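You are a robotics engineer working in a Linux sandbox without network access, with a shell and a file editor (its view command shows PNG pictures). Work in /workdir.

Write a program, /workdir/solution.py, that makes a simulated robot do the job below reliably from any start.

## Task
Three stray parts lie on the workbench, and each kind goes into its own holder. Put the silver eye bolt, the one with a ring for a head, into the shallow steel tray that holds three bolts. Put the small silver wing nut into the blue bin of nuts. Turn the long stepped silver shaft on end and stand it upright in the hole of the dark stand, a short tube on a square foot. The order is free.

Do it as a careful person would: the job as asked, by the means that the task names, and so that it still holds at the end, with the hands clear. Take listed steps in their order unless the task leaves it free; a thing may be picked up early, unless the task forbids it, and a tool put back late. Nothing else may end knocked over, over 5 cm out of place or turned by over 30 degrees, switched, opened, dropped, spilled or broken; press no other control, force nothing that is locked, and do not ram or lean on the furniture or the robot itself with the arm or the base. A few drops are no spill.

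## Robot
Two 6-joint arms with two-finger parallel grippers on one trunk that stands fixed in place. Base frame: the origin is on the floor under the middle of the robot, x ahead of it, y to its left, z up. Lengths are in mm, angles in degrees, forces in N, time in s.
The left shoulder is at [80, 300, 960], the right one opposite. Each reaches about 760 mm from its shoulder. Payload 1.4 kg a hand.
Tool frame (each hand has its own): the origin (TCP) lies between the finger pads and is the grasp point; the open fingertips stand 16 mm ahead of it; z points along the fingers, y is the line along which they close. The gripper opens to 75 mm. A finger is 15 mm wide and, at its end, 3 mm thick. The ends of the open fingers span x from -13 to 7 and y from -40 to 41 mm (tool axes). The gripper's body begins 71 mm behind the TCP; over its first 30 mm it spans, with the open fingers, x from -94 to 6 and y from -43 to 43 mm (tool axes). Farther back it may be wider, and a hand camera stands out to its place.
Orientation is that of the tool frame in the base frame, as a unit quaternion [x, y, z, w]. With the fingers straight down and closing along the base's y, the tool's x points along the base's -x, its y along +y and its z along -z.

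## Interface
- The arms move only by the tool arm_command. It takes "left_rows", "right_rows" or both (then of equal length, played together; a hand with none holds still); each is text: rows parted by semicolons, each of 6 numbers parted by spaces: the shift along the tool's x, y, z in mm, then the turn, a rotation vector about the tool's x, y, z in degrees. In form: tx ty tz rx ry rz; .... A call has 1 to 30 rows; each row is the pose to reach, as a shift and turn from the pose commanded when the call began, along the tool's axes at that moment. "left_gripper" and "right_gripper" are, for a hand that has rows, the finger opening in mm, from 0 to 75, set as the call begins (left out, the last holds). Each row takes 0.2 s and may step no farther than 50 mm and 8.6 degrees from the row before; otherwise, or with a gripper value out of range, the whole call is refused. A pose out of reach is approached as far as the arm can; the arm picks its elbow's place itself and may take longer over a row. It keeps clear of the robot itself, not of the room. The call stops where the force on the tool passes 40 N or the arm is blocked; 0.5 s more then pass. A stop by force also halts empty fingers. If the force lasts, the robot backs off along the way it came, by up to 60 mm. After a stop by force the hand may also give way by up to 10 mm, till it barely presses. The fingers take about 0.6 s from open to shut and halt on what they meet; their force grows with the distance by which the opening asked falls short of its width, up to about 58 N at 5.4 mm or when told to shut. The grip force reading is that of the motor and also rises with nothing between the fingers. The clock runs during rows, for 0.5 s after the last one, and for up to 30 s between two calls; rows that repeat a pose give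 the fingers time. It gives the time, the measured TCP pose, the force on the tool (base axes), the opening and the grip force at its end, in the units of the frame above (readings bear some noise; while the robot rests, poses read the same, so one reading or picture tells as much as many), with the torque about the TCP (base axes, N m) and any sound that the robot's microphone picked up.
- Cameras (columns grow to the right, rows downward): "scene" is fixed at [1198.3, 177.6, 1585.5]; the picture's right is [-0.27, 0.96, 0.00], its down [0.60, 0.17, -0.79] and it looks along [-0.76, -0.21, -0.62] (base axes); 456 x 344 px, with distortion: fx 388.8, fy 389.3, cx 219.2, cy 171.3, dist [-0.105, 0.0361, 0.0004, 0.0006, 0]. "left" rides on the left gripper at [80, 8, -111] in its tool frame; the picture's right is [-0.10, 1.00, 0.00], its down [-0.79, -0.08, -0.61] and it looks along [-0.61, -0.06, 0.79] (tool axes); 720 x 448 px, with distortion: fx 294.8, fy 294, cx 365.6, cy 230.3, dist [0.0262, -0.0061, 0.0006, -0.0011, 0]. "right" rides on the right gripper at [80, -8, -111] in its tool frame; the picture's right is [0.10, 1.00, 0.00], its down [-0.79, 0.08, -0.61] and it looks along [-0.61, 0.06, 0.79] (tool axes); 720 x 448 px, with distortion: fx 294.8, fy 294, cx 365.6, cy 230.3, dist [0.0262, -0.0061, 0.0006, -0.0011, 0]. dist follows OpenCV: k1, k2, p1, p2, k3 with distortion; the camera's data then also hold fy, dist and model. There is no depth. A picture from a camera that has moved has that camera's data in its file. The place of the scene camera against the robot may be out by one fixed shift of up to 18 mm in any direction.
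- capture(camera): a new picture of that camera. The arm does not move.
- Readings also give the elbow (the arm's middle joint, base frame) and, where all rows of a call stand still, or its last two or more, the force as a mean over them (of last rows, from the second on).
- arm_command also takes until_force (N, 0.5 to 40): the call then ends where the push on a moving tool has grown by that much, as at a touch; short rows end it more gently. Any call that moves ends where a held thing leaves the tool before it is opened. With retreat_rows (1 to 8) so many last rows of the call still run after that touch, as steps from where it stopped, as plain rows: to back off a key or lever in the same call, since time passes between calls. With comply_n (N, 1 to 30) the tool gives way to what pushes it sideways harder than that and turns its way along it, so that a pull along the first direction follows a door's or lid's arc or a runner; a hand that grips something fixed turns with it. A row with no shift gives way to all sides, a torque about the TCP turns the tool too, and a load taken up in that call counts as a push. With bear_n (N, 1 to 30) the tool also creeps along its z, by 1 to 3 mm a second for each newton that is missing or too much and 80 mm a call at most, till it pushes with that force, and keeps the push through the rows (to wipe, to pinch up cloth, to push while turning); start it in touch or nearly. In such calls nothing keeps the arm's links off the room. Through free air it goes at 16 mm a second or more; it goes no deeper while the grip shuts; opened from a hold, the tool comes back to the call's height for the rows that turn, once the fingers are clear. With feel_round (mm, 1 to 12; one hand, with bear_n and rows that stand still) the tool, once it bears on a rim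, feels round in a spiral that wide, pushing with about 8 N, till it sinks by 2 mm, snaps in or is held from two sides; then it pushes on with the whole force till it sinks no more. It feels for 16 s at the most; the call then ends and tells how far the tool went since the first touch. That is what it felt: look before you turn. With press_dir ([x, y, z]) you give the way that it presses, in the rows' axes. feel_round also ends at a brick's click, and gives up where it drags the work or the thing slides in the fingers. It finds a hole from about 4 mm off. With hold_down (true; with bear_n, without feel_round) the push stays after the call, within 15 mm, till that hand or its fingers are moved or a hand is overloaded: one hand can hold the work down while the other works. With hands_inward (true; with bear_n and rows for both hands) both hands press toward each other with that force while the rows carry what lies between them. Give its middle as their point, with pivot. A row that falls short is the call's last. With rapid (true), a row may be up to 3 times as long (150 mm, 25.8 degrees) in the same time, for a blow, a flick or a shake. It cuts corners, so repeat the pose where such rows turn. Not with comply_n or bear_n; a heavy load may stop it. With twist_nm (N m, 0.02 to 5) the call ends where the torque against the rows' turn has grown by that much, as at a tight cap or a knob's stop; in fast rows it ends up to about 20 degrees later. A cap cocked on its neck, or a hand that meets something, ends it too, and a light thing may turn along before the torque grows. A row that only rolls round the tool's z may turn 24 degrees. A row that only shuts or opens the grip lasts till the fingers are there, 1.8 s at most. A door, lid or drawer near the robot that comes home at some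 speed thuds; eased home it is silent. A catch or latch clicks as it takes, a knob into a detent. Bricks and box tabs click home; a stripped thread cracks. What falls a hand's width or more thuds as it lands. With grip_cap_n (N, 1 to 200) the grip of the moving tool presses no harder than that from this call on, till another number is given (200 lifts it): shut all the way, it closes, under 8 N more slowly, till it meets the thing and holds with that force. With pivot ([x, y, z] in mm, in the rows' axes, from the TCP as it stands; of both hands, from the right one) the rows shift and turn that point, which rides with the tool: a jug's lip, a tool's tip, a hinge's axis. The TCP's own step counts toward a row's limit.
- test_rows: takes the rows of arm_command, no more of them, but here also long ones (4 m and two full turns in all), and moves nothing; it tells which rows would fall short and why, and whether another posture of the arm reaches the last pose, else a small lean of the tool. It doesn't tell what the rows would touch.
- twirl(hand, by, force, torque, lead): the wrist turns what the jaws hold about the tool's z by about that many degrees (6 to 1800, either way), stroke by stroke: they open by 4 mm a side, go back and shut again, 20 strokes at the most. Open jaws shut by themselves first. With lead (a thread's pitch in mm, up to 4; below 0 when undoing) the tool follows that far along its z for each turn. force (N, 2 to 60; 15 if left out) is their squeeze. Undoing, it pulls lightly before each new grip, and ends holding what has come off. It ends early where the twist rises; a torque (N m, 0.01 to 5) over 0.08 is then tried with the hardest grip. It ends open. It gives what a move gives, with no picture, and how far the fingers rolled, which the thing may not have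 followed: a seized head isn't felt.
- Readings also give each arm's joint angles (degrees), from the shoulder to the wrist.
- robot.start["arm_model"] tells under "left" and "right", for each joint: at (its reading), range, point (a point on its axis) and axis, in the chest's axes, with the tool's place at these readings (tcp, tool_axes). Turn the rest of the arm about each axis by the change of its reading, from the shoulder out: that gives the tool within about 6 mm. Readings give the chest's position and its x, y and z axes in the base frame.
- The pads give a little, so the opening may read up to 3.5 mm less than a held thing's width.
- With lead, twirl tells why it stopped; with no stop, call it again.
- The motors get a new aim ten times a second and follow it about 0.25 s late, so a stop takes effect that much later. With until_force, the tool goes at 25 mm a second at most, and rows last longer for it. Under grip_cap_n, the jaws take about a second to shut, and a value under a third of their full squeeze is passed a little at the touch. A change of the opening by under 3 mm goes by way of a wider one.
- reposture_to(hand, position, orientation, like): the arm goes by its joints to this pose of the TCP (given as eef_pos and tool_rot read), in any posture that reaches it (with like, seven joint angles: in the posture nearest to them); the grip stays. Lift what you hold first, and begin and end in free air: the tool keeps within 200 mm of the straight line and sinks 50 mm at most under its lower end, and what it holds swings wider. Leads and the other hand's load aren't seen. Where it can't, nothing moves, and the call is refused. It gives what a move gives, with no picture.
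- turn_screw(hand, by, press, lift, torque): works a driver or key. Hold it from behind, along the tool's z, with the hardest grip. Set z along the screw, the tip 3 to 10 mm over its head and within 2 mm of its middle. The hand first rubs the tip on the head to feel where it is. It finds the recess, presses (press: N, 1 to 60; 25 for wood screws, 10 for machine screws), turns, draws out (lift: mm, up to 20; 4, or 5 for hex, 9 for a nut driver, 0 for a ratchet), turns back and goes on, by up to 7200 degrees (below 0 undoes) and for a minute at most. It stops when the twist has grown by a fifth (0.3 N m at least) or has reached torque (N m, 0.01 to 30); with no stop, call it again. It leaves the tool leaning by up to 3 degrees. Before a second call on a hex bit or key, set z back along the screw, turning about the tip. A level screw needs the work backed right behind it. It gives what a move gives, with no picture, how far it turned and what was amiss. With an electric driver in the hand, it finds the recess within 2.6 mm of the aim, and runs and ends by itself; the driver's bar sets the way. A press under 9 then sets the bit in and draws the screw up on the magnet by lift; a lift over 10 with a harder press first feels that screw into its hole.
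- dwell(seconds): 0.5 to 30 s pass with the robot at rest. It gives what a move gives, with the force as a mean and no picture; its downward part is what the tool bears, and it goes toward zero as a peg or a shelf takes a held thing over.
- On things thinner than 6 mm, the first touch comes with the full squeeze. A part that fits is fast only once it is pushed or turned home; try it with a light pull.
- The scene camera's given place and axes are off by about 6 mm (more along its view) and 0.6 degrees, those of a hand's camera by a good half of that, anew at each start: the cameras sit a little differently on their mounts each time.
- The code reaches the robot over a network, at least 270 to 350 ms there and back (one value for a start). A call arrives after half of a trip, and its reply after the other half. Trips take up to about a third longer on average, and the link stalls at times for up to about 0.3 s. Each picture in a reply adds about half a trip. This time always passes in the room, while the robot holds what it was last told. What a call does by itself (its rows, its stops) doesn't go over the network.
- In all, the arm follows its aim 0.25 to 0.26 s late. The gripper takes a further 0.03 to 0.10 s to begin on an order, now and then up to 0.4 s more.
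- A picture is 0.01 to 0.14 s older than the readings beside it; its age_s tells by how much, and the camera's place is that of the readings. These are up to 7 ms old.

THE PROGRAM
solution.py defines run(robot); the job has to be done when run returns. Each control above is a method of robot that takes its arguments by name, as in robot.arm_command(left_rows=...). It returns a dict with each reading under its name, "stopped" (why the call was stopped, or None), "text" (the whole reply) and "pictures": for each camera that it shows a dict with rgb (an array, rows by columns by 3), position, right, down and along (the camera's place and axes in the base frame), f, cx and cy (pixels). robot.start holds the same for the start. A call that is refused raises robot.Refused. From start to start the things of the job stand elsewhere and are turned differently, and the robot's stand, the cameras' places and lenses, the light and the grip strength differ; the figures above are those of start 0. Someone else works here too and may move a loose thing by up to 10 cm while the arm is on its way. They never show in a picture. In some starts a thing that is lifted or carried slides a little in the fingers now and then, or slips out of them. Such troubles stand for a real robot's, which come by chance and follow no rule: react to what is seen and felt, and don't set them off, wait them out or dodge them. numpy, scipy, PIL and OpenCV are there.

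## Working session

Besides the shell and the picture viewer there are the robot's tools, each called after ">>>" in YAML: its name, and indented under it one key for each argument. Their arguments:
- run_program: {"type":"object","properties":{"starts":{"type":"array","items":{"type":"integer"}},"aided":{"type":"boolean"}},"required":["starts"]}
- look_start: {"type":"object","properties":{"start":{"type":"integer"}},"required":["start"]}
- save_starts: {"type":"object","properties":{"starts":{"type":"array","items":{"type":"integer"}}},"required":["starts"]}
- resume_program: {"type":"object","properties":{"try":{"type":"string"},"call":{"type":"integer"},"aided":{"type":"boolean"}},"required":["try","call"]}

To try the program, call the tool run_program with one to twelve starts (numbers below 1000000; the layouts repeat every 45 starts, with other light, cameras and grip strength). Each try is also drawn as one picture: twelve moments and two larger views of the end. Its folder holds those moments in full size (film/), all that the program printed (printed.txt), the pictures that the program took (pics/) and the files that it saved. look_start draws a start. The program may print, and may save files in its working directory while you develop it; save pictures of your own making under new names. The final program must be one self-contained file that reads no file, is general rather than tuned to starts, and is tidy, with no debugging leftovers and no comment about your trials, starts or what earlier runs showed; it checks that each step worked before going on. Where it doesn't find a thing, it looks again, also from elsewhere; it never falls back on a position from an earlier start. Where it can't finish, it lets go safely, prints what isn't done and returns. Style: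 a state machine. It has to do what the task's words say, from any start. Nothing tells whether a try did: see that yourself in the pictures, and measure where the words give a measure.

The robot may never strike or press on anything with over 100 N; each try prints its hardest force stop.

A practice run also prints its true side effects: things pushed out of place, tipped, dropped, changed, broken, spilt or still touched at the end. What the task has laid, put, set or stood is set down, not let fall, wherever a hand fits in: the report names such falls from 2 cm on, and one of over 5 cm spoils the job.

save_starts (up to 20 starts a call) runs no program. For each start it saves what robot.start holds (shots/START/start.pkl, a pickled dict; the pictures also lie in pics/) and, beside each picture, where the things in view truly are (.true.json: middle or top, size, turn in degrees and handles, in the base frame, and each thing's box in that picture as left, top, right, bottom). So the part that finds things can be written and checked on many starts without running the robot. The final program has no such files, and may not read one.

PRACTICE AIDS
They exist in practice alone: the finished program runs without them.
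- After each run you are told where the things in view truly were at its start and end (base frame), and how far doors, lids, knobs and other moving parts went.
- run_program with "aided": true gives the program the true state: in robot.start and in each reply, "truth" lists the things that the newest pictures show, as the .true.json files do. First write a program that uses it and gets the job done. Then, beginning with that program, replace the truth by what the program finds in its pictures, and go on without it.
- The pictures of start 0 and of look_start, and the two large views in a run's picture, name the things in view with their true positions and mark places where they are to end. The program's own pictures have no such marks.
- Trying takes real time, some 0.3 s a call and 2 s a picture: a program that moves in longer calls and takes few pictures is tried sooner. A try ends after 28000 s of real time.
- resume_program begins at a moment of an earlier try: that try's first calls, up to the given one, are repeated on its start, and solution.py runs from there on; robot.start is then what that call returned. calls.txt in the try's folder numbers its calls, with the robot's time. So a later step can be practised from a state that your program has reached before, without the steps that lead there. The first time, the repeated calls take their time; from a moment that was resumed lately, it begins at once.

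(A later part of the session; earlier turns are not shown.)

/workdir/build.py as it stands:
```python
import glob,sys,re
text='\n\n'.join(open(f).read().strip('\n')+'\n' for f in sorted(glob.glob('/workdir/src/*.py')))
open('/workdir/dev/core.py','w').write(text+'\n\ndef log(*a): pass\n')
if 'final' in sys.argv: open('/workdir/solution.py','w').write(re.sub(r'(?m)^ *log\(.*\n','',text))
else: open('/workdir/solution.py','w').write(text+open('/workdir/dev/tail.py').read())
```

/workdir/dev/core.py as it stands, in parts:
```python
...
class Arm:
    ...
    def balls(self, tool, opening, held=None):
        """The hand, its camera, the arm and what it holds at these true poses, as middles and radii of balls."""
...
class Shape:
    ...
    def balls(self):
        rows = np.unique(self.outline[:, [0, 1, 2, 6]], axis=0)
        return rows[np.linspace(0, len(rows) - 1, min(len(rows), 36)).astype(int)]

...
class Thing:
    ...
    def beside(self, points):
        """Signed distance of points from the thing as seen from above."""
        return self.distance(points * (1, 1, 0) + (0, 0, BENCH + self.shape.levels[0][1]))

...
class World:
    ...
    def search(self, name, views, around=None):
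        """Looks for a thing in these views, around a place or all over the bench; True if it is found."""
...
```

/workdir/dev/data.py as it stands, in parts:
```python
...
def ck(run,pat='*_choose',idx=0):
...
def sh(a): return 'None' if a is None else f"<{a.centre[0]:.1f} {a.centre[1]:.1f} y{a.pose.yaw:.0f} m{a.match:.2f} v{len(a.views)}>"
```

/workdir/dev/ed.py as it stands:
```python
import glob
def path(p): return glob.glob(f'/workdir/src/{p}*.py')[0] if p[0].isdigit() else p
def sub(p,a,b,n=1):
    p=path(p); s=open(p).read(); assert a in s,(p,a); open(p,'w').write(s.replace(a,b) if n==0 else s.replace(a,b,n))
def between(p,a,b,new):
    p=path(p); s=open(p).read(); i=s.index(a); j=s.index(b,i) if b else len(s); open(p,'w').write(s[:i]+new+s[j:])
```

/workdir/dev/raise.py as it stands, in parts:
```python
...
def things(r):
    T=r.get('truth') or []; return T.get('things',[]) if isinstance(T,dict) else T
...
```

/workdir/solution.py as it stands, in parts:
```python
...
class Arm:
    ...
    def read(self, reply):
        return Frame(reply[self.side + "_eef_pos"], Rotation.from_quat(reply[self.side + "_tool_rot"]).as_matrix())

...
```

View /tmp/m.png

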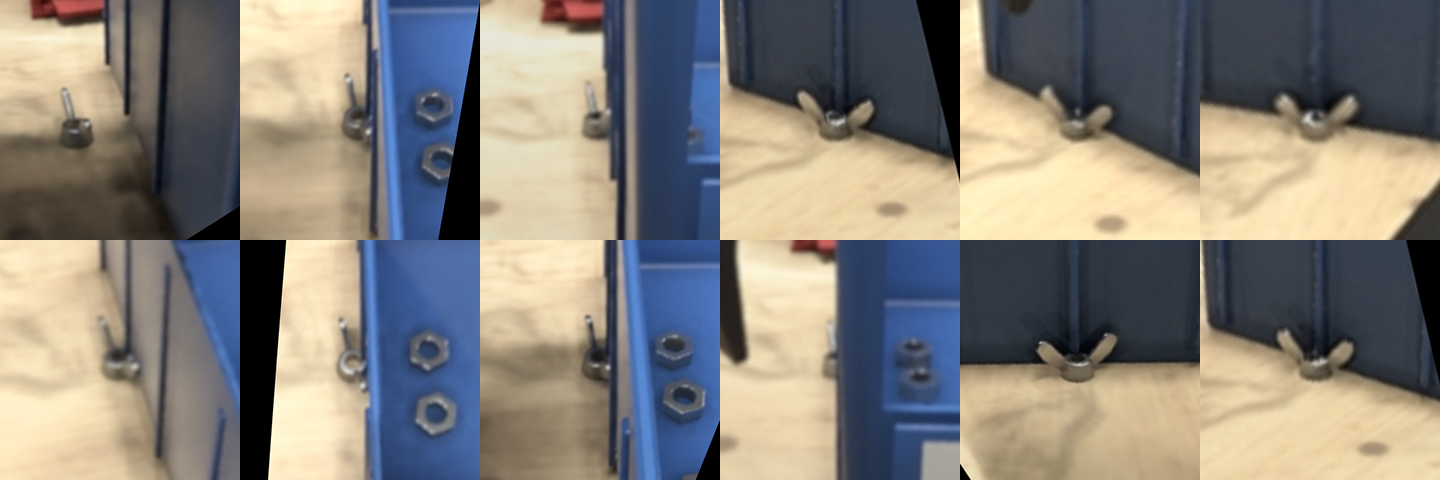

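```bash
cd /workdir && cat dev/falsefind.py; dev/py - <<'E'
from ed import sub
sub('40','np.mean(other.beside(thing.balls[0]) < 0) < 0.15','np.mean(other.beside(thing.balls[0]) < 0) < OVERLAP')
sub('40','SEARCHED = (430, 920, -500, 420)\n','SEARCHED = (430, 920, -500, 420)\nOVERLAP = 0.4\n')
E
python build.py; dev/py - <<'E'
from data import *
import core
core.log=lambda *a: print('  ',*[sh(x) if isinstance(x,Thing) else (f'{x:.2f}' if isinstance(x,(float,np.floating)) else x) for x in a])
j=ck('031_start91','214_check_box'); w=j.world; V=w.views[-13:]
for vs,ar in ((V[:3],np.array([643.,-140])),(V[:4],np.array([643.,-140])),(V[4:],None)):
    w.things.pop('wing nut',None); w.search('wing nut',vs,ar)
j=ck('031_start91','248_choose'); w=j.world; V=w.views[-16:]
for vs,ar in ((V[:6],np.array([643.,-140])),(V[:7],np.array([643.,-140])),(V[7:],None)):
    w.things.pop('wing nut',None); w.search('wing nut',vs,ar)
E
tail -n +29 /tmp/moved2.txt
```

```text
from data import *
def depth(t,others):
    m,r=t.balls
    return min((o.beside(m)-r).min() for o in others)
for r in sys.argv[1:]:
    j=ck(r,'*_choose',0); w=j.world; views=w.views[:9]
    for n in('eye bolt','wing nut'):
        others=list(w.things.values()); t=w.things[n]
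        found=[(fit(th,views,(),(0,1)),s) for shape in SHAPES[n] for th,s in candidates(shape,views,others,SEARCHED)]
        found=[(fit(th,views,others,(1,2)),s) for th,s in sorted(found,key=lambda p:-p[0].match-.3*p[1])[:6] if w.bench.margin(th.centre[None,None])>0]
        found.sort(key=lambda p:-p[0].match)
        own=[s for th,s in candidates(t.shape,views,w.others(n),np.repeat(t.centre[:2],2)+(-70,70,-70,70),2)]
        print(r,n[:4],f'true m{t.match:.2f} s{own[0]:.2f} d{depth(t,w.others(n)):.0f} |',*[f'm{th.match:.2f} s{s:.2f} d{depth(th,others):.0f};' for th,s in found[:3]],flush=True)
   found
   search wing nut None
   found
   search wing nut None
   found <647.3 -158.7 y21 m0.35 v5> 0.54 <647.4 -158.6 y-162 m0.35 v5> 0.50
   search wing nut <647.3 -158.7 y21 m0.35 v5>
   found <647.2 -158.3 y18 m0.27 v3> 0.51 <647.2 -158.4 y18 m0.27 v3> 0.44
   search wing nut <647.2 -158.3 y18 m0.27 v3>
   found <647.5 -158.3 y18 m0.37 v5> 0.54 <647.5 -158.4 y17 m0.38 v5> 0.46
   search wing nut <647.5 -158.3 y18 m0.37 v5>
   found <647.7 -158.5 y22 m0.30 v5> 0.53 <893.3 357.0 y122 m0.16 v5> 0.48
   search wing nut <647.7 -158.5 y22 m0.30 v5>
028_start63 wing [558.9 105.6] y100 d535 {'tray': 27, 'shaft': 11, 'eye b': 32} g9 shift:11 direct:2
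028_start61 wing [716.6 -33.3] y173 d709 {} g26 shift:30 direct:2
```

```bash
cd /workdir; pkill -f moved2; cat dev/config.py; wc -l src/*.py; ls; python build.py; python -c "import ast;ast.parse(open('solution.py').read())"
```

```text
CAP=900
    21 src/00_head.py
    88 src/10_geometry.py
   166 src/20_arm.py
   154 src/25_shapes.py
   251 src/30_views.py
   289 src/40_things.py
   392 src/50_plan.py
   153 src/60_motion.py
   115 src/65_world.py
   633 src/70_job.py
  2262 total
build.py
dev
pics
runs
shots
solution.py
src
start0
view1.py
view2.py
```

>>> run_program:
  starts: [44,91,71,43,152,107,96,97,98,99,100,101]
  aided: true

```text
start 44: the program ran to its end; ended at 721 s after 311 calls; force stops 0; side effects: none; picture: runs/032_start44/film.png
truly, at the start (base frame, mm): eye bolt middle [629.0, 51.0, 864.0], turned -102.0 degrees; bolt tray middle [620.0, 200.0, 874.0], turned 0.0 degrees; wing nut middle [507.0, 46.0, 870.0], turned 113.0 degrees; parts bin middle [580.0, -211.0, 922.0], turned 135.0 degrees; layshaft middle [529.0, 180.0, 876.0], turned -94.0 degrees; shaft stand middle [724.0, 79.0, 884.0], turned 167.0 degrees; flange bolt middle [621.0, 227.0, 872.0], turned 0.0 degrees; flange bolt middle [611.0, 200.0, 872.0], turned 0.0 degrees; flange bolt middle [601.0, 173.0, 872.0], turned 0.0 degrees; nut middle [546.0, -190.0, 868.0], turned -41.0 degrees; nut middle [582.0, -271.0, 868.0], turned -18.0 degrees; nut middle [574.0, -210.0, 868.0], turned -64.0 degrees; nut middle [602.0, -249.0, 868.0], turned -87.0 degrees; nut middle [577.0, -161.0, 868.0], turned -110.0 degrees; nut middle [593.0, -191.0, 868.0], turned -133.0 degrees; nut middle [596.0, -144.0, 868.0], turned -179.0 degrees
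truly, at the end (base frame, mm): eye bolt middle [656.0, 200.0, 868.0], turned -122.0 degrees; bolt tray middle [619.0, 203.0, 874.0], turned -2.0 degrees; wing nut middle [529.0, -280.0, 869.0], turned 21.0 degrees; parts bin middle [579.0, -211.0, 922.0], turned 135.0 degrees; layshaft middle [725.0, 79.0, 963.0], turned -11.0 degrees; shaft stand middle [723.0, 79.0, 884.0], turned 168.0 degrees; nut middle [581.0, -271.0, 868.0], turned -18.0 degrees; nut middle [546.0, -190.0, 868.0], turned -41.0 degrees; nut middle [573.0, -210.0, 868.0], turned -64.0 degrees; nut middle [602.0, -249.0, 868.0], turned -87.0 degrees; nut middle [593.0, -191.0, 868.0], turned -133.0 degrees; flange bolt middle [621.0, 224.0, 871.0], turned 2.0 degrees; flange bolt middle [610.0, 198.0, 871.0], turned 2.0 degrees; nut middle [577.0, -161.0, 868.0], turned -110.0 degrees; flange bolt middle [599.0, 171.0, 871.0], turned 2.0 degrees; nut middle [633.0, -216.0, 868.0], turned -156.0 degrees
truly, parts that move: ball bearing inner race turns from 0 (shut) to 360 (open) degrees: -0 at the start, -0 to -0 on the way, -0 at the end
Not done: the wing nut is not in the bin: it was not seen there

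start 91: the program ran to its end; ended at 500 s after 219 calls; force stops 0; side effects: none; picture: runs/032_start91/film.png
truly, at the start (base frame, mm): eye bolt middle [589.0, 9.0, 864.0], turned -93.0 degrees; bolt tray middle [620.0, 200.0, 874.0], turned 0.0 degrees; wing nut middle [593.0, -115.0, 870.0], turned 8.0 degrees; parts bin middle [605.0, -234.0, 922.0], turned -92.0 degrees; layshaft middle [529.0, 180.0, 876.0], turned -94.0 degrees; shaft stand middle [742.0, 44.0, 884.0], turned 59.0 degrees; flange bolt middle [621.0, 227.0, 872.0], turned 0.0 degrees; flange bolt middle [611.0, 200.0, 872.0], turned 0.0 degrees; flange bolt middle [601.0, 173.0, 872.0], turned 0.0 degrees; nut middle [534.0, -236.0, 868.0], turned -69.0 degrees; nut middle [544.0, -268.0, 868.0], turned -46.0 degrees; nut middle [570.0, -270.0, 868.0], turned 23.0 degrees; nut middle [581.0, -238.0, 868.0], turned 0.0 degrees; nut middle [613.0, -273.0, 868.0], turned 92.0 degrees; nut middle [609.0, -239.0, 868.0], turned 69.0 degrees; synchro ring middle [785.0, 280.0, 864.0], turned -90.0 degrees
truly, at the end (base frame, mm): eye bolt middle [672.0, 199.0, 868.0], turned 68.0 degrees; bolt tray middle [621.0, 200.0, 874.0], turned 0.0 degrees; wing nut middle [670.0, -258.0, 874.0], turned -26.0 degrees; parts bin middle [605.0, -234.0, 922.0], turned -92.0 degrees; layshaft middle [743.0, 44.0, 963.0], turned -20.0 degrees; shaft stand middle [741.0, 44.0, 884.0], turned 58.0 degrees; nut middle [545.0, -268.0, 868.0], turned -46.0 degrees; nut middle [534.0, -236.0, 868.0], turned -69.0 degrees; nut middle [570.0, -270.0, 868.0], turned 23.0 degrees; nut middle [581.0, -238.0, 868.0], turned 0.0 degrees; nut middle [572.0, -192.0, 868.0], turned -23.0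 degrees; nut middle [613.0, -273.0, 868.0], turned 92.0 degrees; nut middle [609.0, -239.0, 868.0], turned 69.0 degrees; flange bolt middle [621.0, 222.0, 871.0], turned 4.0 degrees; flange bolt middle [611.0, 195.0, 871.0], turned 4.0 degrees; flange bolt middle [601.0, 178.0, 871.0], turned -4.0 degrees
truly, parts that move: ball bearing inner race turns from 0 (shut) to 360 (open) degrees: -0 at the start, -0 to -0 on the way, -0 at the end
All three parts are in their holders.

start 71: the program ran to its end; ended at 774 s after 371 calls; force stops 0; side effects: none; picture: runs/032_start71/film.png
truly, at the start (base frame, mm): eye bolt middle [570.0, 60.0, 864.0], turned 0.0 degrees; bolt tray middle [670.0, 200.0, 874.0], turned 0.0 degrees; wing nut middle [566.0, -5.0, 870.0], turned 176.0 degrees; parts bin middle [735.0, -139.0, 922.0], turned -174.0 degrees; layshaft middle [579.0, 180.0, 876.0], turned -94.0 degrees; shaft stand middle [701.0, 70.0, 884.0], turned -129.0 degrees; flange bolt middle [661.0, 200.0, 872.0], turned 0.0 degrees; flange bolt middle [671.0, 227.0, 872.0], turned 0.0 degrees; flange bolt middle [651.0, 173.0, 872.0], turned 0.0 degrees; nut middle [698.0, -152.0, 868.0], turned 10.0 degrees; nut middle [695.0, -109.0, 868.0], turned -59.0 degrees; nut middle [693.0, -84.0, 868.0], turned -128.0 degrees; nut middle [730.0, -143.0, 868.0], turned -13.0 degrees; nut middle [728.0, -116.0, 868.0], turned -82.0 degrees; nut middle [724.0, -69.0, 868.0], turned -151.0 degrees; nut middle [779.0, -146.0, 868.0], turned -36.0 degrees
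truly, at the end (base frame, mm): eye bolt middle [716.0, 200.0, 868.0], turned 64.0 degrees; bolt tray middle [671.0, 200.0, 874.0], turned 0.0 degrees; parts bin middle [703.0, -145.0, 922.0], turned -156.0 degrees; layshaft middle [766.0, 60.0, 963.0], turned -20.0 degrees; shaft stand middle [764.0, 60.0, 884.0], turned -133.0 degrees; flange bolt middle [662.0, 205.0, 871.0], turned -4.0 degrees; flange bolt middle [672.0, 227.0, 872.0], turned 0.0 degrees; flange bolt middle [652.0, 179.0, 871.0], turned -4.0 degrees; nut middle [672.0, -169.0, 868.0], turned 28.0 degrees; nut middle [656.0, -129.0, 868.0], turned -41.0 degrees; nut middle [646.0, -105.0, 868.0], turned -110.0 degrees; nut middle [700.0, -150.0, 868.0], turned 5.0 degrees; nut middle [689.0, -125.0, 868.0], turned -64.0 degrees; nut middle [670.0, -81.0, 868.0], turned -133.0 degrees
All three parts are in their holders.

start 43: the program ran to its end; ended at 1670 s after 941 calls; force stops 0; side effects: layshaft is still touched; picture: runs/032_start43/film.png
truly, at the start (base frame, mm): eye bolt middle [570.0, 60.0, 864.0], turned 0.0 degrees; bolt tray middle [670.0, 200.0, 874.0], turned 0.0 degrees; wing nut middle [679.0, 57.0, 870.0], turned 169.0 degrees; parts bin middle [623.0, -101.0, 922.0], turned 88.0 degrees; layshaft middle [579.0, 180.0, 876.0], turned -94.0 degrees; shaft stand middle [776.0, 66.0, 884.0], turned 105.0 degrees; nut middle [581.0, -144.0, 868.0], turned -64.0 degrees; nut middle [611.0, -143.0, 868.0], turned -133.0 degrees; flange bolt middle [661.0, 200.0, 872.0], turned 0.0 degrees; flange bolt middle [651.0, 173.0, 872.0], turned 0.0 degrees; flange bolt middle [671.0, 227.0, 872.0], turned 0.0 degrees; nut middle [656.0, -143.0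, 868.0], turned 157.0 degrees; nut middle [681.0, -143.0, 868.0], turned 88.0 degrees; synchro ring middle [835.0, 280.0, 864.0], turned -90.0 degrees; right workbench drawer middle [787.0, -149.0, 735.0], slid to 0.0 (shut 0.0, open 565.0)
truly, at the end (base frame, mm): eye bolt middle [738.0, 224.0, 883.0], turned 73.0 degrees; bolt tray middle [675.0, 200.0, 874.0], turned 0.0 degrees; parts bin middle [624.0, -106.0, 922.0], turned 90.0 degrees; layshaft middle [565.0, 113.0, 876.0], turned 7.0 degrees; shaft stand middle [776.0, 66.0, 884.0], turned 105.0 degrees; flange bolt middle [655.0, 179.0, 871.0], turned -4.0 degrees; flange bolt middle [665.0, 206.0, 871.0], turned -4.0 degrees; flange bolt middle [675.0, 222.0, 871.0], turned 4.0 degrees; nut middle [683.0, -69.0, 868.0], turned 136.0 degrees; nut middle [582.0, -149.0, 868.0], turned -63.0 degrees; nut middle [612.0, -148.0, 868.0], turned -132.0 degrees; nut middle [658.0, -147.0, 868.0], turned 159.0 degrees; idler gear middle [840.0, 180.0, 874.0], turned -90.0 degrees; nut middle [682.0, -146.0, 868.0], turned 90.0 degrees; synchro ring middle [835.0, 280.0, 864.0], turned -90.0 degrees; right workbench drawer middle [787.0, -149.0, 735.0], slid to 0.0 (shut 0.0, open 565.0)
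truly, parts that move: right workbench drawer slides from 0 (shut) to 565 (open) mm: 0 at the start, 0 to 0 on the way, 0 at the end; ball bearing inner race turns from 0 (shut) to 360 (open) degrees: -0 at the start, -0 to -0 on the way, -0 at the end; dowel pin slides from 0 (shut) to 10 (open) mm: 0 at the start, 0 to 0 on the way, 0 at the end

start 152: the program ran to its end; ended at 564 s after 243 calls; force stops 0; side effects: none; picture: runs/032_start152/film.png
truly, at the start (base frame, mm): eye bolt middle [557.0, 63.0, 864.0], turned 44.0 degrees; bolt tray middle [620.0, 250.0, 874.0], turned 0.0 degrees; wing nut middle [526.0, -29.0, 870.0], turned -30.0 degrees; parts bin middle [696.0, -117.0, 922.0], turned 178.0 degrees; layshaft middle [529.0, 230.0, 876.0], turned -94.0 degrees; shaft stand middle [778.0, 63.0, 884.0], turned -92.0 degrees; flange bolt middle [601.0, 223.0, 872.0], turned 0.0 degrees; flange bolt middle [611.0, 250.0, 872.0], turned 0.0 degrees; flange bolt middle [621.0, 277.0, 872.0], turned 0.0 degrees; nut middle [657.0, -125.0, 868.0], turned 2.0 degrees; nut middle [660.0, -82.0, 868.0], turned -67.0 degrees; nut middle [691.0, -121.0, 868.0], turned -21.0 degrees; nut middle [662.0, -56.0, 868.0], turned -136.0 degrees; nut middle [692.0, -93.0, 868.0], turned -90.0 degrees; nut middle [694.0, -46.0, 868.0], turned -159.0 degrees; idler gear middle [790.0, 230.0, 874.0], turned -90.0 degrees
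truly, at the end (base frame, mm): eye bolt middle [665.0, 252.0, 868.0], turned 64.0 degrees; bolt tray middle [620.0, 250.0, 874.0], turned 0.0 degrees; wing nut middle [713.0, -82.0, 874.0], turned 53.0 degrees; parts bin middle [667.0, -132.0, 922.0], turned 157.0 degrees; layshaft middle [778.0, 63.0, 963.0], turned -20.0 degrees; shaft stand middle [778.0, 63.0, 884.0], turned -92.0 degrees; flange bolt middle [601.0, 228.0, 871.0], turned -4.0 degrees; flange bolt middle [611.0, 245.0, 871.0], turned 3.0 degrees; flange bolt middle [621.0, 272.0, 871.0], turned 4.0 degrees; nut middle [628.0, -126.0, 868.0], turned -19.0 degrees; nut middle [661.0, -133.0, 868.0], turned -42.0 degrees; nut middle [645.0, -87.0, 868.0], turned -88.0 degrees; nut middle [671.0, -108.0, 868.0], turned -111.0 degrees; nut middle [656.0, -63.0, 868.0], turned -157.0 degrees
truly, parts that move: right workbench drawer slides from 0 (shut) to 565 (open) mm: 0 at the start, 0 to 0 on the way, 0 at the end; ball bearing inner race turns from 0 (shut) to 360 (open) degrees: -0 at the start, -0 to -0 on the way, -0 at the end
All three parts are in their holders.

start 107: the program ran to its end; ended at 480 s after 205 calls; force stops 0; side effects: none; picture: runs/032_start107/film.png
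truly, at the start (base frame, mm): eye bolt middle [557.0, 63.0, 864.0], turned 44.0 degrees; bolt tray middle [620.0, 250.0, 874.0], turned 0.0 degrees; wing nut middle [526.0, -29.0, 870.0], turned -30.0 degrees; parts bin middle [696.0, -117.0, 922.0], turned 178.0 degrees; layshaft middle [529.0, 230.0, 876.0], turned -94.0 degrees; shaft stand middle [778.0, 63.0, 884.0], turned -92.0 degrees; flange bolt middle [601.0, 223.0, 872.0], turned 0.0 degrees; flange bolt middle [611.0, 250.0, 872.0], turned 0.0 degrees; flange bolt middle [621.0, 277.0, 872.0], turned 0.0 degrees; nut middle [657.0, -125.0, 868.0], turned 2.0 degrees; nut middle [660.0, -82.0, 868.0], turned -67.0 degrees; nut middle [691.0, -121.0, 868.0], turned -21.0 degrees; nut middle [692.0, -93.0, 868.0], turned -90.0 degrees; idler gear middle [790.0, 230.0, 874.0], turned -90.0 degrees; right workbench drawer middle [737.0, -99.0, 735.0], slid to 0.0 (shut 0.0, open 565.0)
truly, at the end (base frame, mm): eye bolt middle [665.0, 252.0, 868.0], turned 64.0 degrees; bolt tray middle [621.0, 250.0, 874.0], turned 0.0 degrees; parts bin middle [669.0, -129.0, 922.0], turned 158.0 degrees; layshaft middle [777.0, 63.0, 963.0], turned -21.0 degrees; shaft stand middle [778.0, 63.0, 884.0], turned -92.0 degrees; flange bolt middle [621.0, 282.0, 871.0], turned -4.0 degrees; flange bolt middle [611.0, 245.0, 871.0], turned 4.0 degrees; flange bolt middle [601.0, 218.0, 871.0], turned 4.0 degrees; nut middle [629.0, -124.0, 868.0], turned -18.0 degrees; nut middle [663.0, -131.0, 868.0], turned -41.0 degrees; nut middle [695.0, -183.0, 868.0], turned 6.0 degrees; nut middle [646.0, -84.0, 868.0], turned -87.0 degrees; nut middle [673.0, -105.0, 868.0], turned -110.0 degrees
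truly, parts that move: right workbench drawer slides from 0 (shut) to 565 (open) mm: 0 at the start, 0 to 0 on the way, 0 at the end; ball bearing inner race turns from 0 (shut) to 360 (open) degrees: -0 at the start, -0 to -0 on the way, -0 at the end
All three parts are in their holders.

start 96: the program ran to its end; ended at 561 s after 232 calls; force stops 0; side effects: none; picture: runs/032_start96/film.png
truly, at the start (base frame, mm): eye bolt middle [519.0, 22.0, 864.0], turned -166.0 degrees; bolt tray middle [620.0, 250.0, 874.0], turned 0.0 degrees; wing nut middle [610.0, 74.0, 870.0], turned -139.0 degrees; parts bin middle [599.0, -153.0, 922.0], turned -51.0 degrees; layshaft middle [529.0, 230.0, 876.0], turned -94.0 degrees; shaft stand middle [719.0, 104.0, 884.0], turned -96.0 degrees; nut middle [528.0, -160.0, 868.0], turned -51.0 degrees; flange bolt middle [601.0, 223.0, 872.0], turned 0.0 degrees; flange bolt middle [611.0, 250.0, 872.0], turned 0.0 degrees; nut middle [546.0, -143.0, 868.0], turned 18.0 degrees; flange bolt middle [621.0, 277.0, 872.0], turned 0.0 degrees; nut middle [580.0, -113.0, 868.0], turned 87.0 degrees; nut middle [603.0, -93.0, 868.0], turned 156.0 degrees; synchro ring middle [785.0, 330.0, 864.0], turned -90.0 degrees; idler gear middle [790.0, 230.0, 874.0], turned -90.0 degrees; right workbench drawer middle [737.0, -99.0, 735.0], slid to 0.0 (shut 0.0, open 565.0)
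truly, at the end (base frame, mm): eye bolt middle [664.0, 253.0, 868.0], turned -119.0 degrees; bolt tray middle [620.0, 250.0, 874.0], turned 0.0 degrees; wing nut middle [644.0, -127.0, 874.0], turned -161.0 degrees; parts bin middle [596.0, -163.0, 922.0], turned -51.0 degrees; layshaft middle [718.0, 104.0, 963.0], turned -16.0 degrees; shaft stand middle [719.0, 104.0, 884.0], turned -96.0 degrees; nut middle [526.0, -165.0, 868.0], turned -51.0 degrees; flange bolt middle [611.0, 250.0, 872.0], turned 0.0 degrees; flange bolt middle [601.0, 223.0, 872.0], turned 0.0 degrees; flange bolt middle [621.0, 277.0, 872.0], turned 0.0 degrees; nut middle [544.0, -149.0, 868.0], turned 18.0 degrees; nut middle [595.0, -209.0, 868.0], turned 64.0 degrees; nut middle [582.0, -178.0, 868.0], turned 41.0 degrees; nut middle [603.0, -161.0, 868.0], turned 110.0 degrees; nut middle [629.0, -183.0, 868.0], turned 133.0 degrees; nut middle [579.0, -119.0, 868.0], turned 87.0 degrees
truly, parts that move: right workbench drawer slides from 0 (shut) to 565 (open) mm: 0 at the start, 0 to 0 on the way, 0 at the end; ball bearing inner race turns from 0 (shut) to 360 (open) degrees: -0 at the start, -0 to -0 on the way, -0 at the end; dowel pin slides from 0 (shut) to 10 (open) mm: 0 at the start, 0 to 0 on the way, 0 at the end
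The step recover broke off: stopped (left hand): the held thing left the tool; the commanded pose is now the measured one
The step lift broke off: stopped in row 9 (left hand): the held thing left the tool; the commanded pose is now the measured one
All three parts are in their holders.

start 97: the program ran to its end; ended at 666 s after 307 calls; force stops 0; side effects: none; picture: runs/032_start97/film.png
truly, at the start (base frame, mm): eye bolt middle [512.0, 78.0, 864.0], turned -53.0 degrees; bolt tray middle [620.0, 250.0, 874.0], turned 0.0 degrees; wing nut middle [620.0, 75.0, 870.0], turned -111.0 degrees; parts bin middle [595.0, -201.0, 922.0], turned 58.0 degrees; layshaft middle [529.0, 230.0, 876.0], turned -94.0 degrees; shaft stand middle [754.0, 73.0, 884.0], turned 151.0 degrees; nut middle [537.0, -217.0, 868.0], turned -95.0 degrees; nut middle [563.0, -232.0, 868.0], turned -164.0 degrees; nut middle [603.0, -254.0, 868.0], turned 127.0 degrees; flange bolt middle [601.0, 223.0, 872.0], turned 0.0 degrees; flange bolt middle [611.0, 250.0, 872.0], turned 0.0 degrees; flange bolt middle [621.0, 277.0, 872.0], turned 0.0 degrees; nut middle [594.0, -195.0, 868.0], turned -141.0 degrees; nut middle [618.0, -209.0, 868.0], turned 150.0 degrees; synchro ring middle [785.0, 330.0, 864.0], turned -90.0 degrees; idler gear middle [790.0, 230.0, 874.0], turned -90.0 degrees
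truly, at the end (base frame, mm): eye bolt middle [667.0, 250.0, 868.0], turned 63.0 degrees; bolt tray middle [620.0, 250.0, 874.0], turned 0.0 degrees; wing nut middle [529.0, -164.0, 875.0], turned 124.0 degrees; parts bin middle [595.0, -201.0, 922.0], turned 58.0 degrees; layshaft middle [755.0, 72.0, 963.0], turned -19.0 degrees; shaft stand middle [754.0, 73.0, 884.0], turned 151.0 degrees; nut middle [537.0, -217.0, 868.0], turned -95.0 degrees; nut middle [563.0, -232.0, 868.0], turned -164.0 degrees; flange bolt middle [611.0, 255.0, 871.0], turned -4.0 degrees; flange bolt middle [601.0, 228.0, 871.0], turned -4.0 degrees; flange bolt middle [621.0, 282.0, 871.0], turned -4.0 degrees; nut middle [603.0, -254.0, 868.0], turned 127.0 degrees; nut middle [594.0, -195.0, 868.0], turned -141.0 degrees; nut middle [618.0, -209.0, 868.0], turned 150.0 degrees
truly, parts that move: right workbench drawer slides from 0 (shut) to 565 (open) mm: 0 at the start, 0 to 0 on the way, 0 at the end; ball bearing inner race turns from 0 (shut) to 360 (open) degrees: -0 at the start, -0 to -0 on the way, -0 at the end
Not done: the wing nut is not in the bin: it was not seen there

start 98: the program ran to its end; ended at 528 s after 233 calls; force stops 0; side effects: none; picture: runs/032_start98/film.png
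truly, at the start (base frame, mm): eye bolt middle [520.0, 10.0, 864.0], turned 0.0 degrees; bolt tray middle [620.0, 150.0, 874.0], turned 0.0 degrees; wing nut middle [545.0, -46.0, 870.0], turned 176.0 degrees; parts bin middle [647.0, -254.0, 922.0], turned -23.0 degrees; layshaft middle [529.0, 130.0, 876.0], turned -94.0 degrees; shaft stand middle [722.0, 11.0, 884.0], turned -97.0 degrees; nut middle [587.0, -293.0, 868.0], turned -23.0 degrees; nut middle [595.0, -270.0, 868.0], turned 46.0 degrees; nut middle [624.0, -321.0, 868.0], turned 0.0 degrees; nut middle [642.0, -278.0, 868.0], turned 69.0 degrees; flange bolt middle [621.0, 177.0, 872.0], turned 0.0 degrees; flange bolt middle [611.0, 150.0, 872.0], turned 0.0 degrees; flange bolt middle [601.0, 123.0, 872.0], turned 0.0 degrees; right workbench drawer middle [737.0, -199.0, 735.0], slid to 0.0 (shut 0.0, open 565.0); synchro ring middle [785.0, 230.0, 864.0], turned -90.0 degrees; idler gear middle [790.0, 130.0, 874.0], turned -90.0 degrees
truly, at the end (base frame, mm): eye bolt middle [653.0, 151.0, 868.0], turned -121.0 degrees; bolt tray middle [618.0, 156.0, 874.0], turned -4.0 degrees; parts bin middle [647.0, -254.0, 922.0], turned -23.0 degrees; layshaft middle [723.0, 11.0, 963.0], turned -25.0 degrees; shaft stand middle [722.0, 11.0, 884.0], turned -97.0 degrees; nut middle [587.0, -293.0, 868.0], turned -23.0 degrees; nut middle [595.0, -270.0, 868.0], turned 46.0 degrees; nut middle [624.0, -321.0, 868.0], turned 0.0 degrees; nut middle [642.0, -278.0, 868.0], turned 69.0 degrees; flange bolt middle [620.0, 177.0, 871.0], turned 0.0 degrees; flange bolt middle [608.0, 151.0, 871.0], turned 0.0 degrees; flange bolt middle [598.0, 135.0, 871.0], turned -8.0 degrees
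truly, parts that move: right workbench drawer slides from 0 (shut) to 565 (open) mm: 0 at the start, 0 to 0 on the way, 0 at the end; ball bearing inner race turns from 0 (shut) to 360 (open) degrees: -0 at the start, -0 to -0 on the way, -0 at the end
All three parts are in their holders.

start 99: the program ran to its end; ended at 746 s after 322 calls; force stops 0; side effects: none; picture: runs/032_start99/film.png
truly, at the start (base frame, mm): eye bolt middle [629.0, 10.0, 864.0], turned -84.0 degrees; bolt tray middle [670.0, 150.0, 874.0], turned 0.0 degrees; wing nut middle [555.0, -58.0, 870.0], turned -59.0 degrees; parts bin middle [648.0, -285.0, 922.0], turned -161.0 degrees; layshaft middle [579.0, 130.0, 876.0], turned -94.0 degrees; shaft stand middle [725.0, -23.0, 884.0], turned -58.0 degrees; nut middle [595.0, -240.0, 868.0], turned -115.0 degrees; nut middle [602.0, -265.0, 868.0], turned -46.0 degrees; nut middle [614.0, -306.0, 868.0], turned 23.0 degrees; nut middle [621.0, -219.0, 868.0], turned -138.0 degrees; nut middle [636.0, -264.0, 868.0], turned -69.0 degrees; nut middle [644.0, -290.0, 868.0], turned 0.0 degrees; flange bolt middle [671.0, 177.0, 872.0], turned 0.0 degrees; flange bolt middle [661.0, 150.0, 872.0], turned 0.0 degrees; flange bolt middle [651.0, 123.0, 872.0], turned 0.0 degrees; right workbench drawer middle [787.0, -199.0, 735.0], slid to 0.0 (shut 0.0, open 565.0)
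truly, at the end (base frame, mm): eye bolt middle [712.0, 147.0, 868.0], turned 63.0 degrees; bolt tray middle [671.0, 151.0, 874.0], turned 0.0 degrees; parts bin middle [648.0, -285.0, 922.0], turned -161.0 degrees; layshaft middle [726.0, -24.0, 963.0], turned -53.0 degrees; shaft stand middle [726.0, -23.0, 884.0], turned -58.0 degrees; nut middle [602.0, -265.0, 868.0], turned -46.0 degrees; nut middle [595.0, -240.0, 868.0], turned -115.0 degrees; nut middle [614.0, -306.0, 868.0], turned 23.0 degrees; nut middle [636.0, -264.0, 868.0], turned -69.0 degrees; nut middle [621.0, -219.0, 868.0], turned -138.0 degrees; nut middle [644.0, -290.0, 868.0], turned 0.0 degrees; flange bolt middle [672.0, 183.0, 871.0], turned -4.0 degrees; flange bolt middle [662.0, 145.0, 871.0], turned 4.0 degrees; flange bolt middle [652.0, 118.0, 871.0], turned 4.0 degrees
truly, parts that move: right workbench drawer slides from 0 (shut) to 565 (open) mm: 0 at the start, 0 to 0 on the way, 0 at the end; ball bearing inner race turns from 0 (shut) to 360 (open) degrees: -0 at the start, -0 to -0 on the way, -0 at the end
The step lift broke off: stopped in row 10 (left hand): the held thing left the tool; the commanded pose is now the measured one
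The step lift broke off: stopped in row 9 (left hand): the held thing left the tool; the commanded pose is now the measured one
All three parts are in their holders.

start 100: the program ran to its end; ended at 663 s after 275 calls; force stops 0; side effects: none; picture: runs/032_start100/film.png
truly, at the start (base frame, mm): eye bolt middle [520.0, 60.0, 864.0], turned 0.0 degrees; bolt tray middle [620.0, 200.0, 874.0], turned 0.0 degrees; wing nut middle [572.0, -2.0, 870.0], turned -3.0 degrees; parts bin middle [627.0, -162.0, 922.0], turned 91.0 degrees; layshaft middle [529.0, 180.0, 876.0], turned -94.0 degrees; shaft stand middle [703.0, 65.0, 884.0], turned 97.0 degrees; flange bolt middle [621.0, 227.0, 872.0], turned 0.0 degrees; flange bolt middle [611.0, 200.0, 872.0], turned 0.0 degrees; flange bolt middle [601.0, 173.0, 872.0], turned 0.0 degrees; nut middle [660.0, -124.0, 868.0], turned -154.0 degrees; nut middle [698.0, -156.0, 868.0], turned 114.0 degrees; nut middle [686.0, -125.0, 868.0], turned 137.0 degrees; synchro ring middle [785.0, 280.0, 864.0], turned -90.0 degrees; right workbench drawer middle [737.0, -149.0, 735.0], slid to 0.0 (shut 0.0, open 565.0); idler gear middle [790.0, 180.0, 874.0], turned -90.0 degrees; round pump cover middle [798.0, 390.0, 867.0], turned -90.0 degrees
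truly, at the end (base frame, mm): eye bolt middle [657.0, 197.0, 868.0], turned -117.0 degrees; bolt tray middle [621.0, 200.0, 874.0], turned 0.0 degrees; parts bin middle [627.0, -162.0, 922.0], turned 91.0 degrees; layshaft middle [704.0, 64.0, 963.0], turned -21.0 degrees; shaft stand middle [703.0, 65.0, 884.0], turned 97.0 degrees; flange bolt middle [621.0, 222.0, 871.0], turned 4.0 degrees; flange bolt middle [611.0, 195.0, 871.0], turned 4.0 degrees; flange bolt middle [602.0, 168.0, 871.0], turned 5.0 degrees; nut middle [651.0, -157.0, 868.0], turned -177.0 degrees; nut middle [698.0, -156.0, 868.0], turned 114.0 degrees; nut middle [686.0, -125.0, 868.0], turned 137.0 degrees
truly, parts that move: right workbench drawer slides from 0 (shut) to 565 (open) mm: 0 at the start, 0 to 0 on the way, 0 at the end; ball bearing inner race turns from 0 (shut) to 360 (open) degrees: -0 at the start, -0 to -0 on the way, -0 at the end
All three parts are in their holders.

start 101: the program ran to its end; ended at 799 s after 367 calls; force stops 0; side effects: none; picture: runs/032_start101/film.png
truly, at the start (base frame, mm): eye bolt middle [520.0, 60.0, 864.0], turned 0.0 degrees; bolt tray middle [620.0, 200.0, 874.0], turned 0.0 degrees; wing nut middle [588.0, 131.0, 870.0], turned -179.0 degrees; parts bin middle [581.0, -230.0, 922.0], turned 123.0 degrees; layshaft middle [529.0, 180.0, 876.0], turned -94.0 degrees; shaft stand middle [790.0, 76.0, 884.0], turned 165.0 degrees; flange bolt middle [621.0, 227.0, 872.0], turned 0.0 degrees; flange bolt middle [611.0, 200.0, 872.0], turned 0.0 degrees; flange bolt middle [601.0, 173.0, 872.0], turned 0.0 degrees; nut middle [575.0, -228.0, 868.0], turned -76.0 degrees; nut middle [595.0,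 -272.0, 868.0], turned -99.0 degrees; nut middle [598.0, -213.0, 868.0], turned -145.0 degrees; nut middle [589.0, -180.0, 868.0], turned -122.0 degrees; nut middle [632.0, -246.0, 868.0], turned -168.0 degrees; nut middle [611.0, -167.0, 868.0], turned 169.0 degrees; nut middle [638.0, -188.0, 868.0], turned 146.0 degrees
truly, at the end (base frame, mm): eye bolt middle [578.0, 203.0, 868.0], turned 61.0 degrees; bolt tray middle [621.0, 200.0, 874.0], turned 0.0 degrees; wing nut middle [506.0, -267.0, 874.0], turned -146.0 degrees; parts bin middle [581.0, -230.0, 922.0], turned 123.0 degrees; layshaft middle [790.0, 76.0, 963.0], turned -16.0 degrees; shaft stand middle [790.0, 76.0, 884.0], turned 165.0 degrees; nut middle [589.0, -180.0, 868.0], turned -122.0 degrees; flange bolt middle [622.0, 227.0, 872.0], turned 1.0 degrees; nut middle [632.0, -246.0, 868.0], turned -168.0 degrees; flange bolt middle [612.0, 195.0, 871.0], turned 4.0 degrees; flange bolt middle [602.0, 178.0, 871.0], turned -3.0 degrees; nut middle [611.0, -167.0, 868.0], turned 169.0 degrees; nut middle [652.0, -232.0, 868.0], turned 123.0 degrees; nut middle [638.0, -188.0, 868.0], turned 146.0 degrees
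truly, parts that move: ball bearing inner race turns from 0 (shut) to 360 (open) degrees: -0 at the start, -0 to -0 on the way, -0 at the end; right workbench drawer slides from 0 (shut) to 565 (open) mm: 0 at the start, 0 to 0 on the way, 0 at the end
All three parts are in their holders.
```

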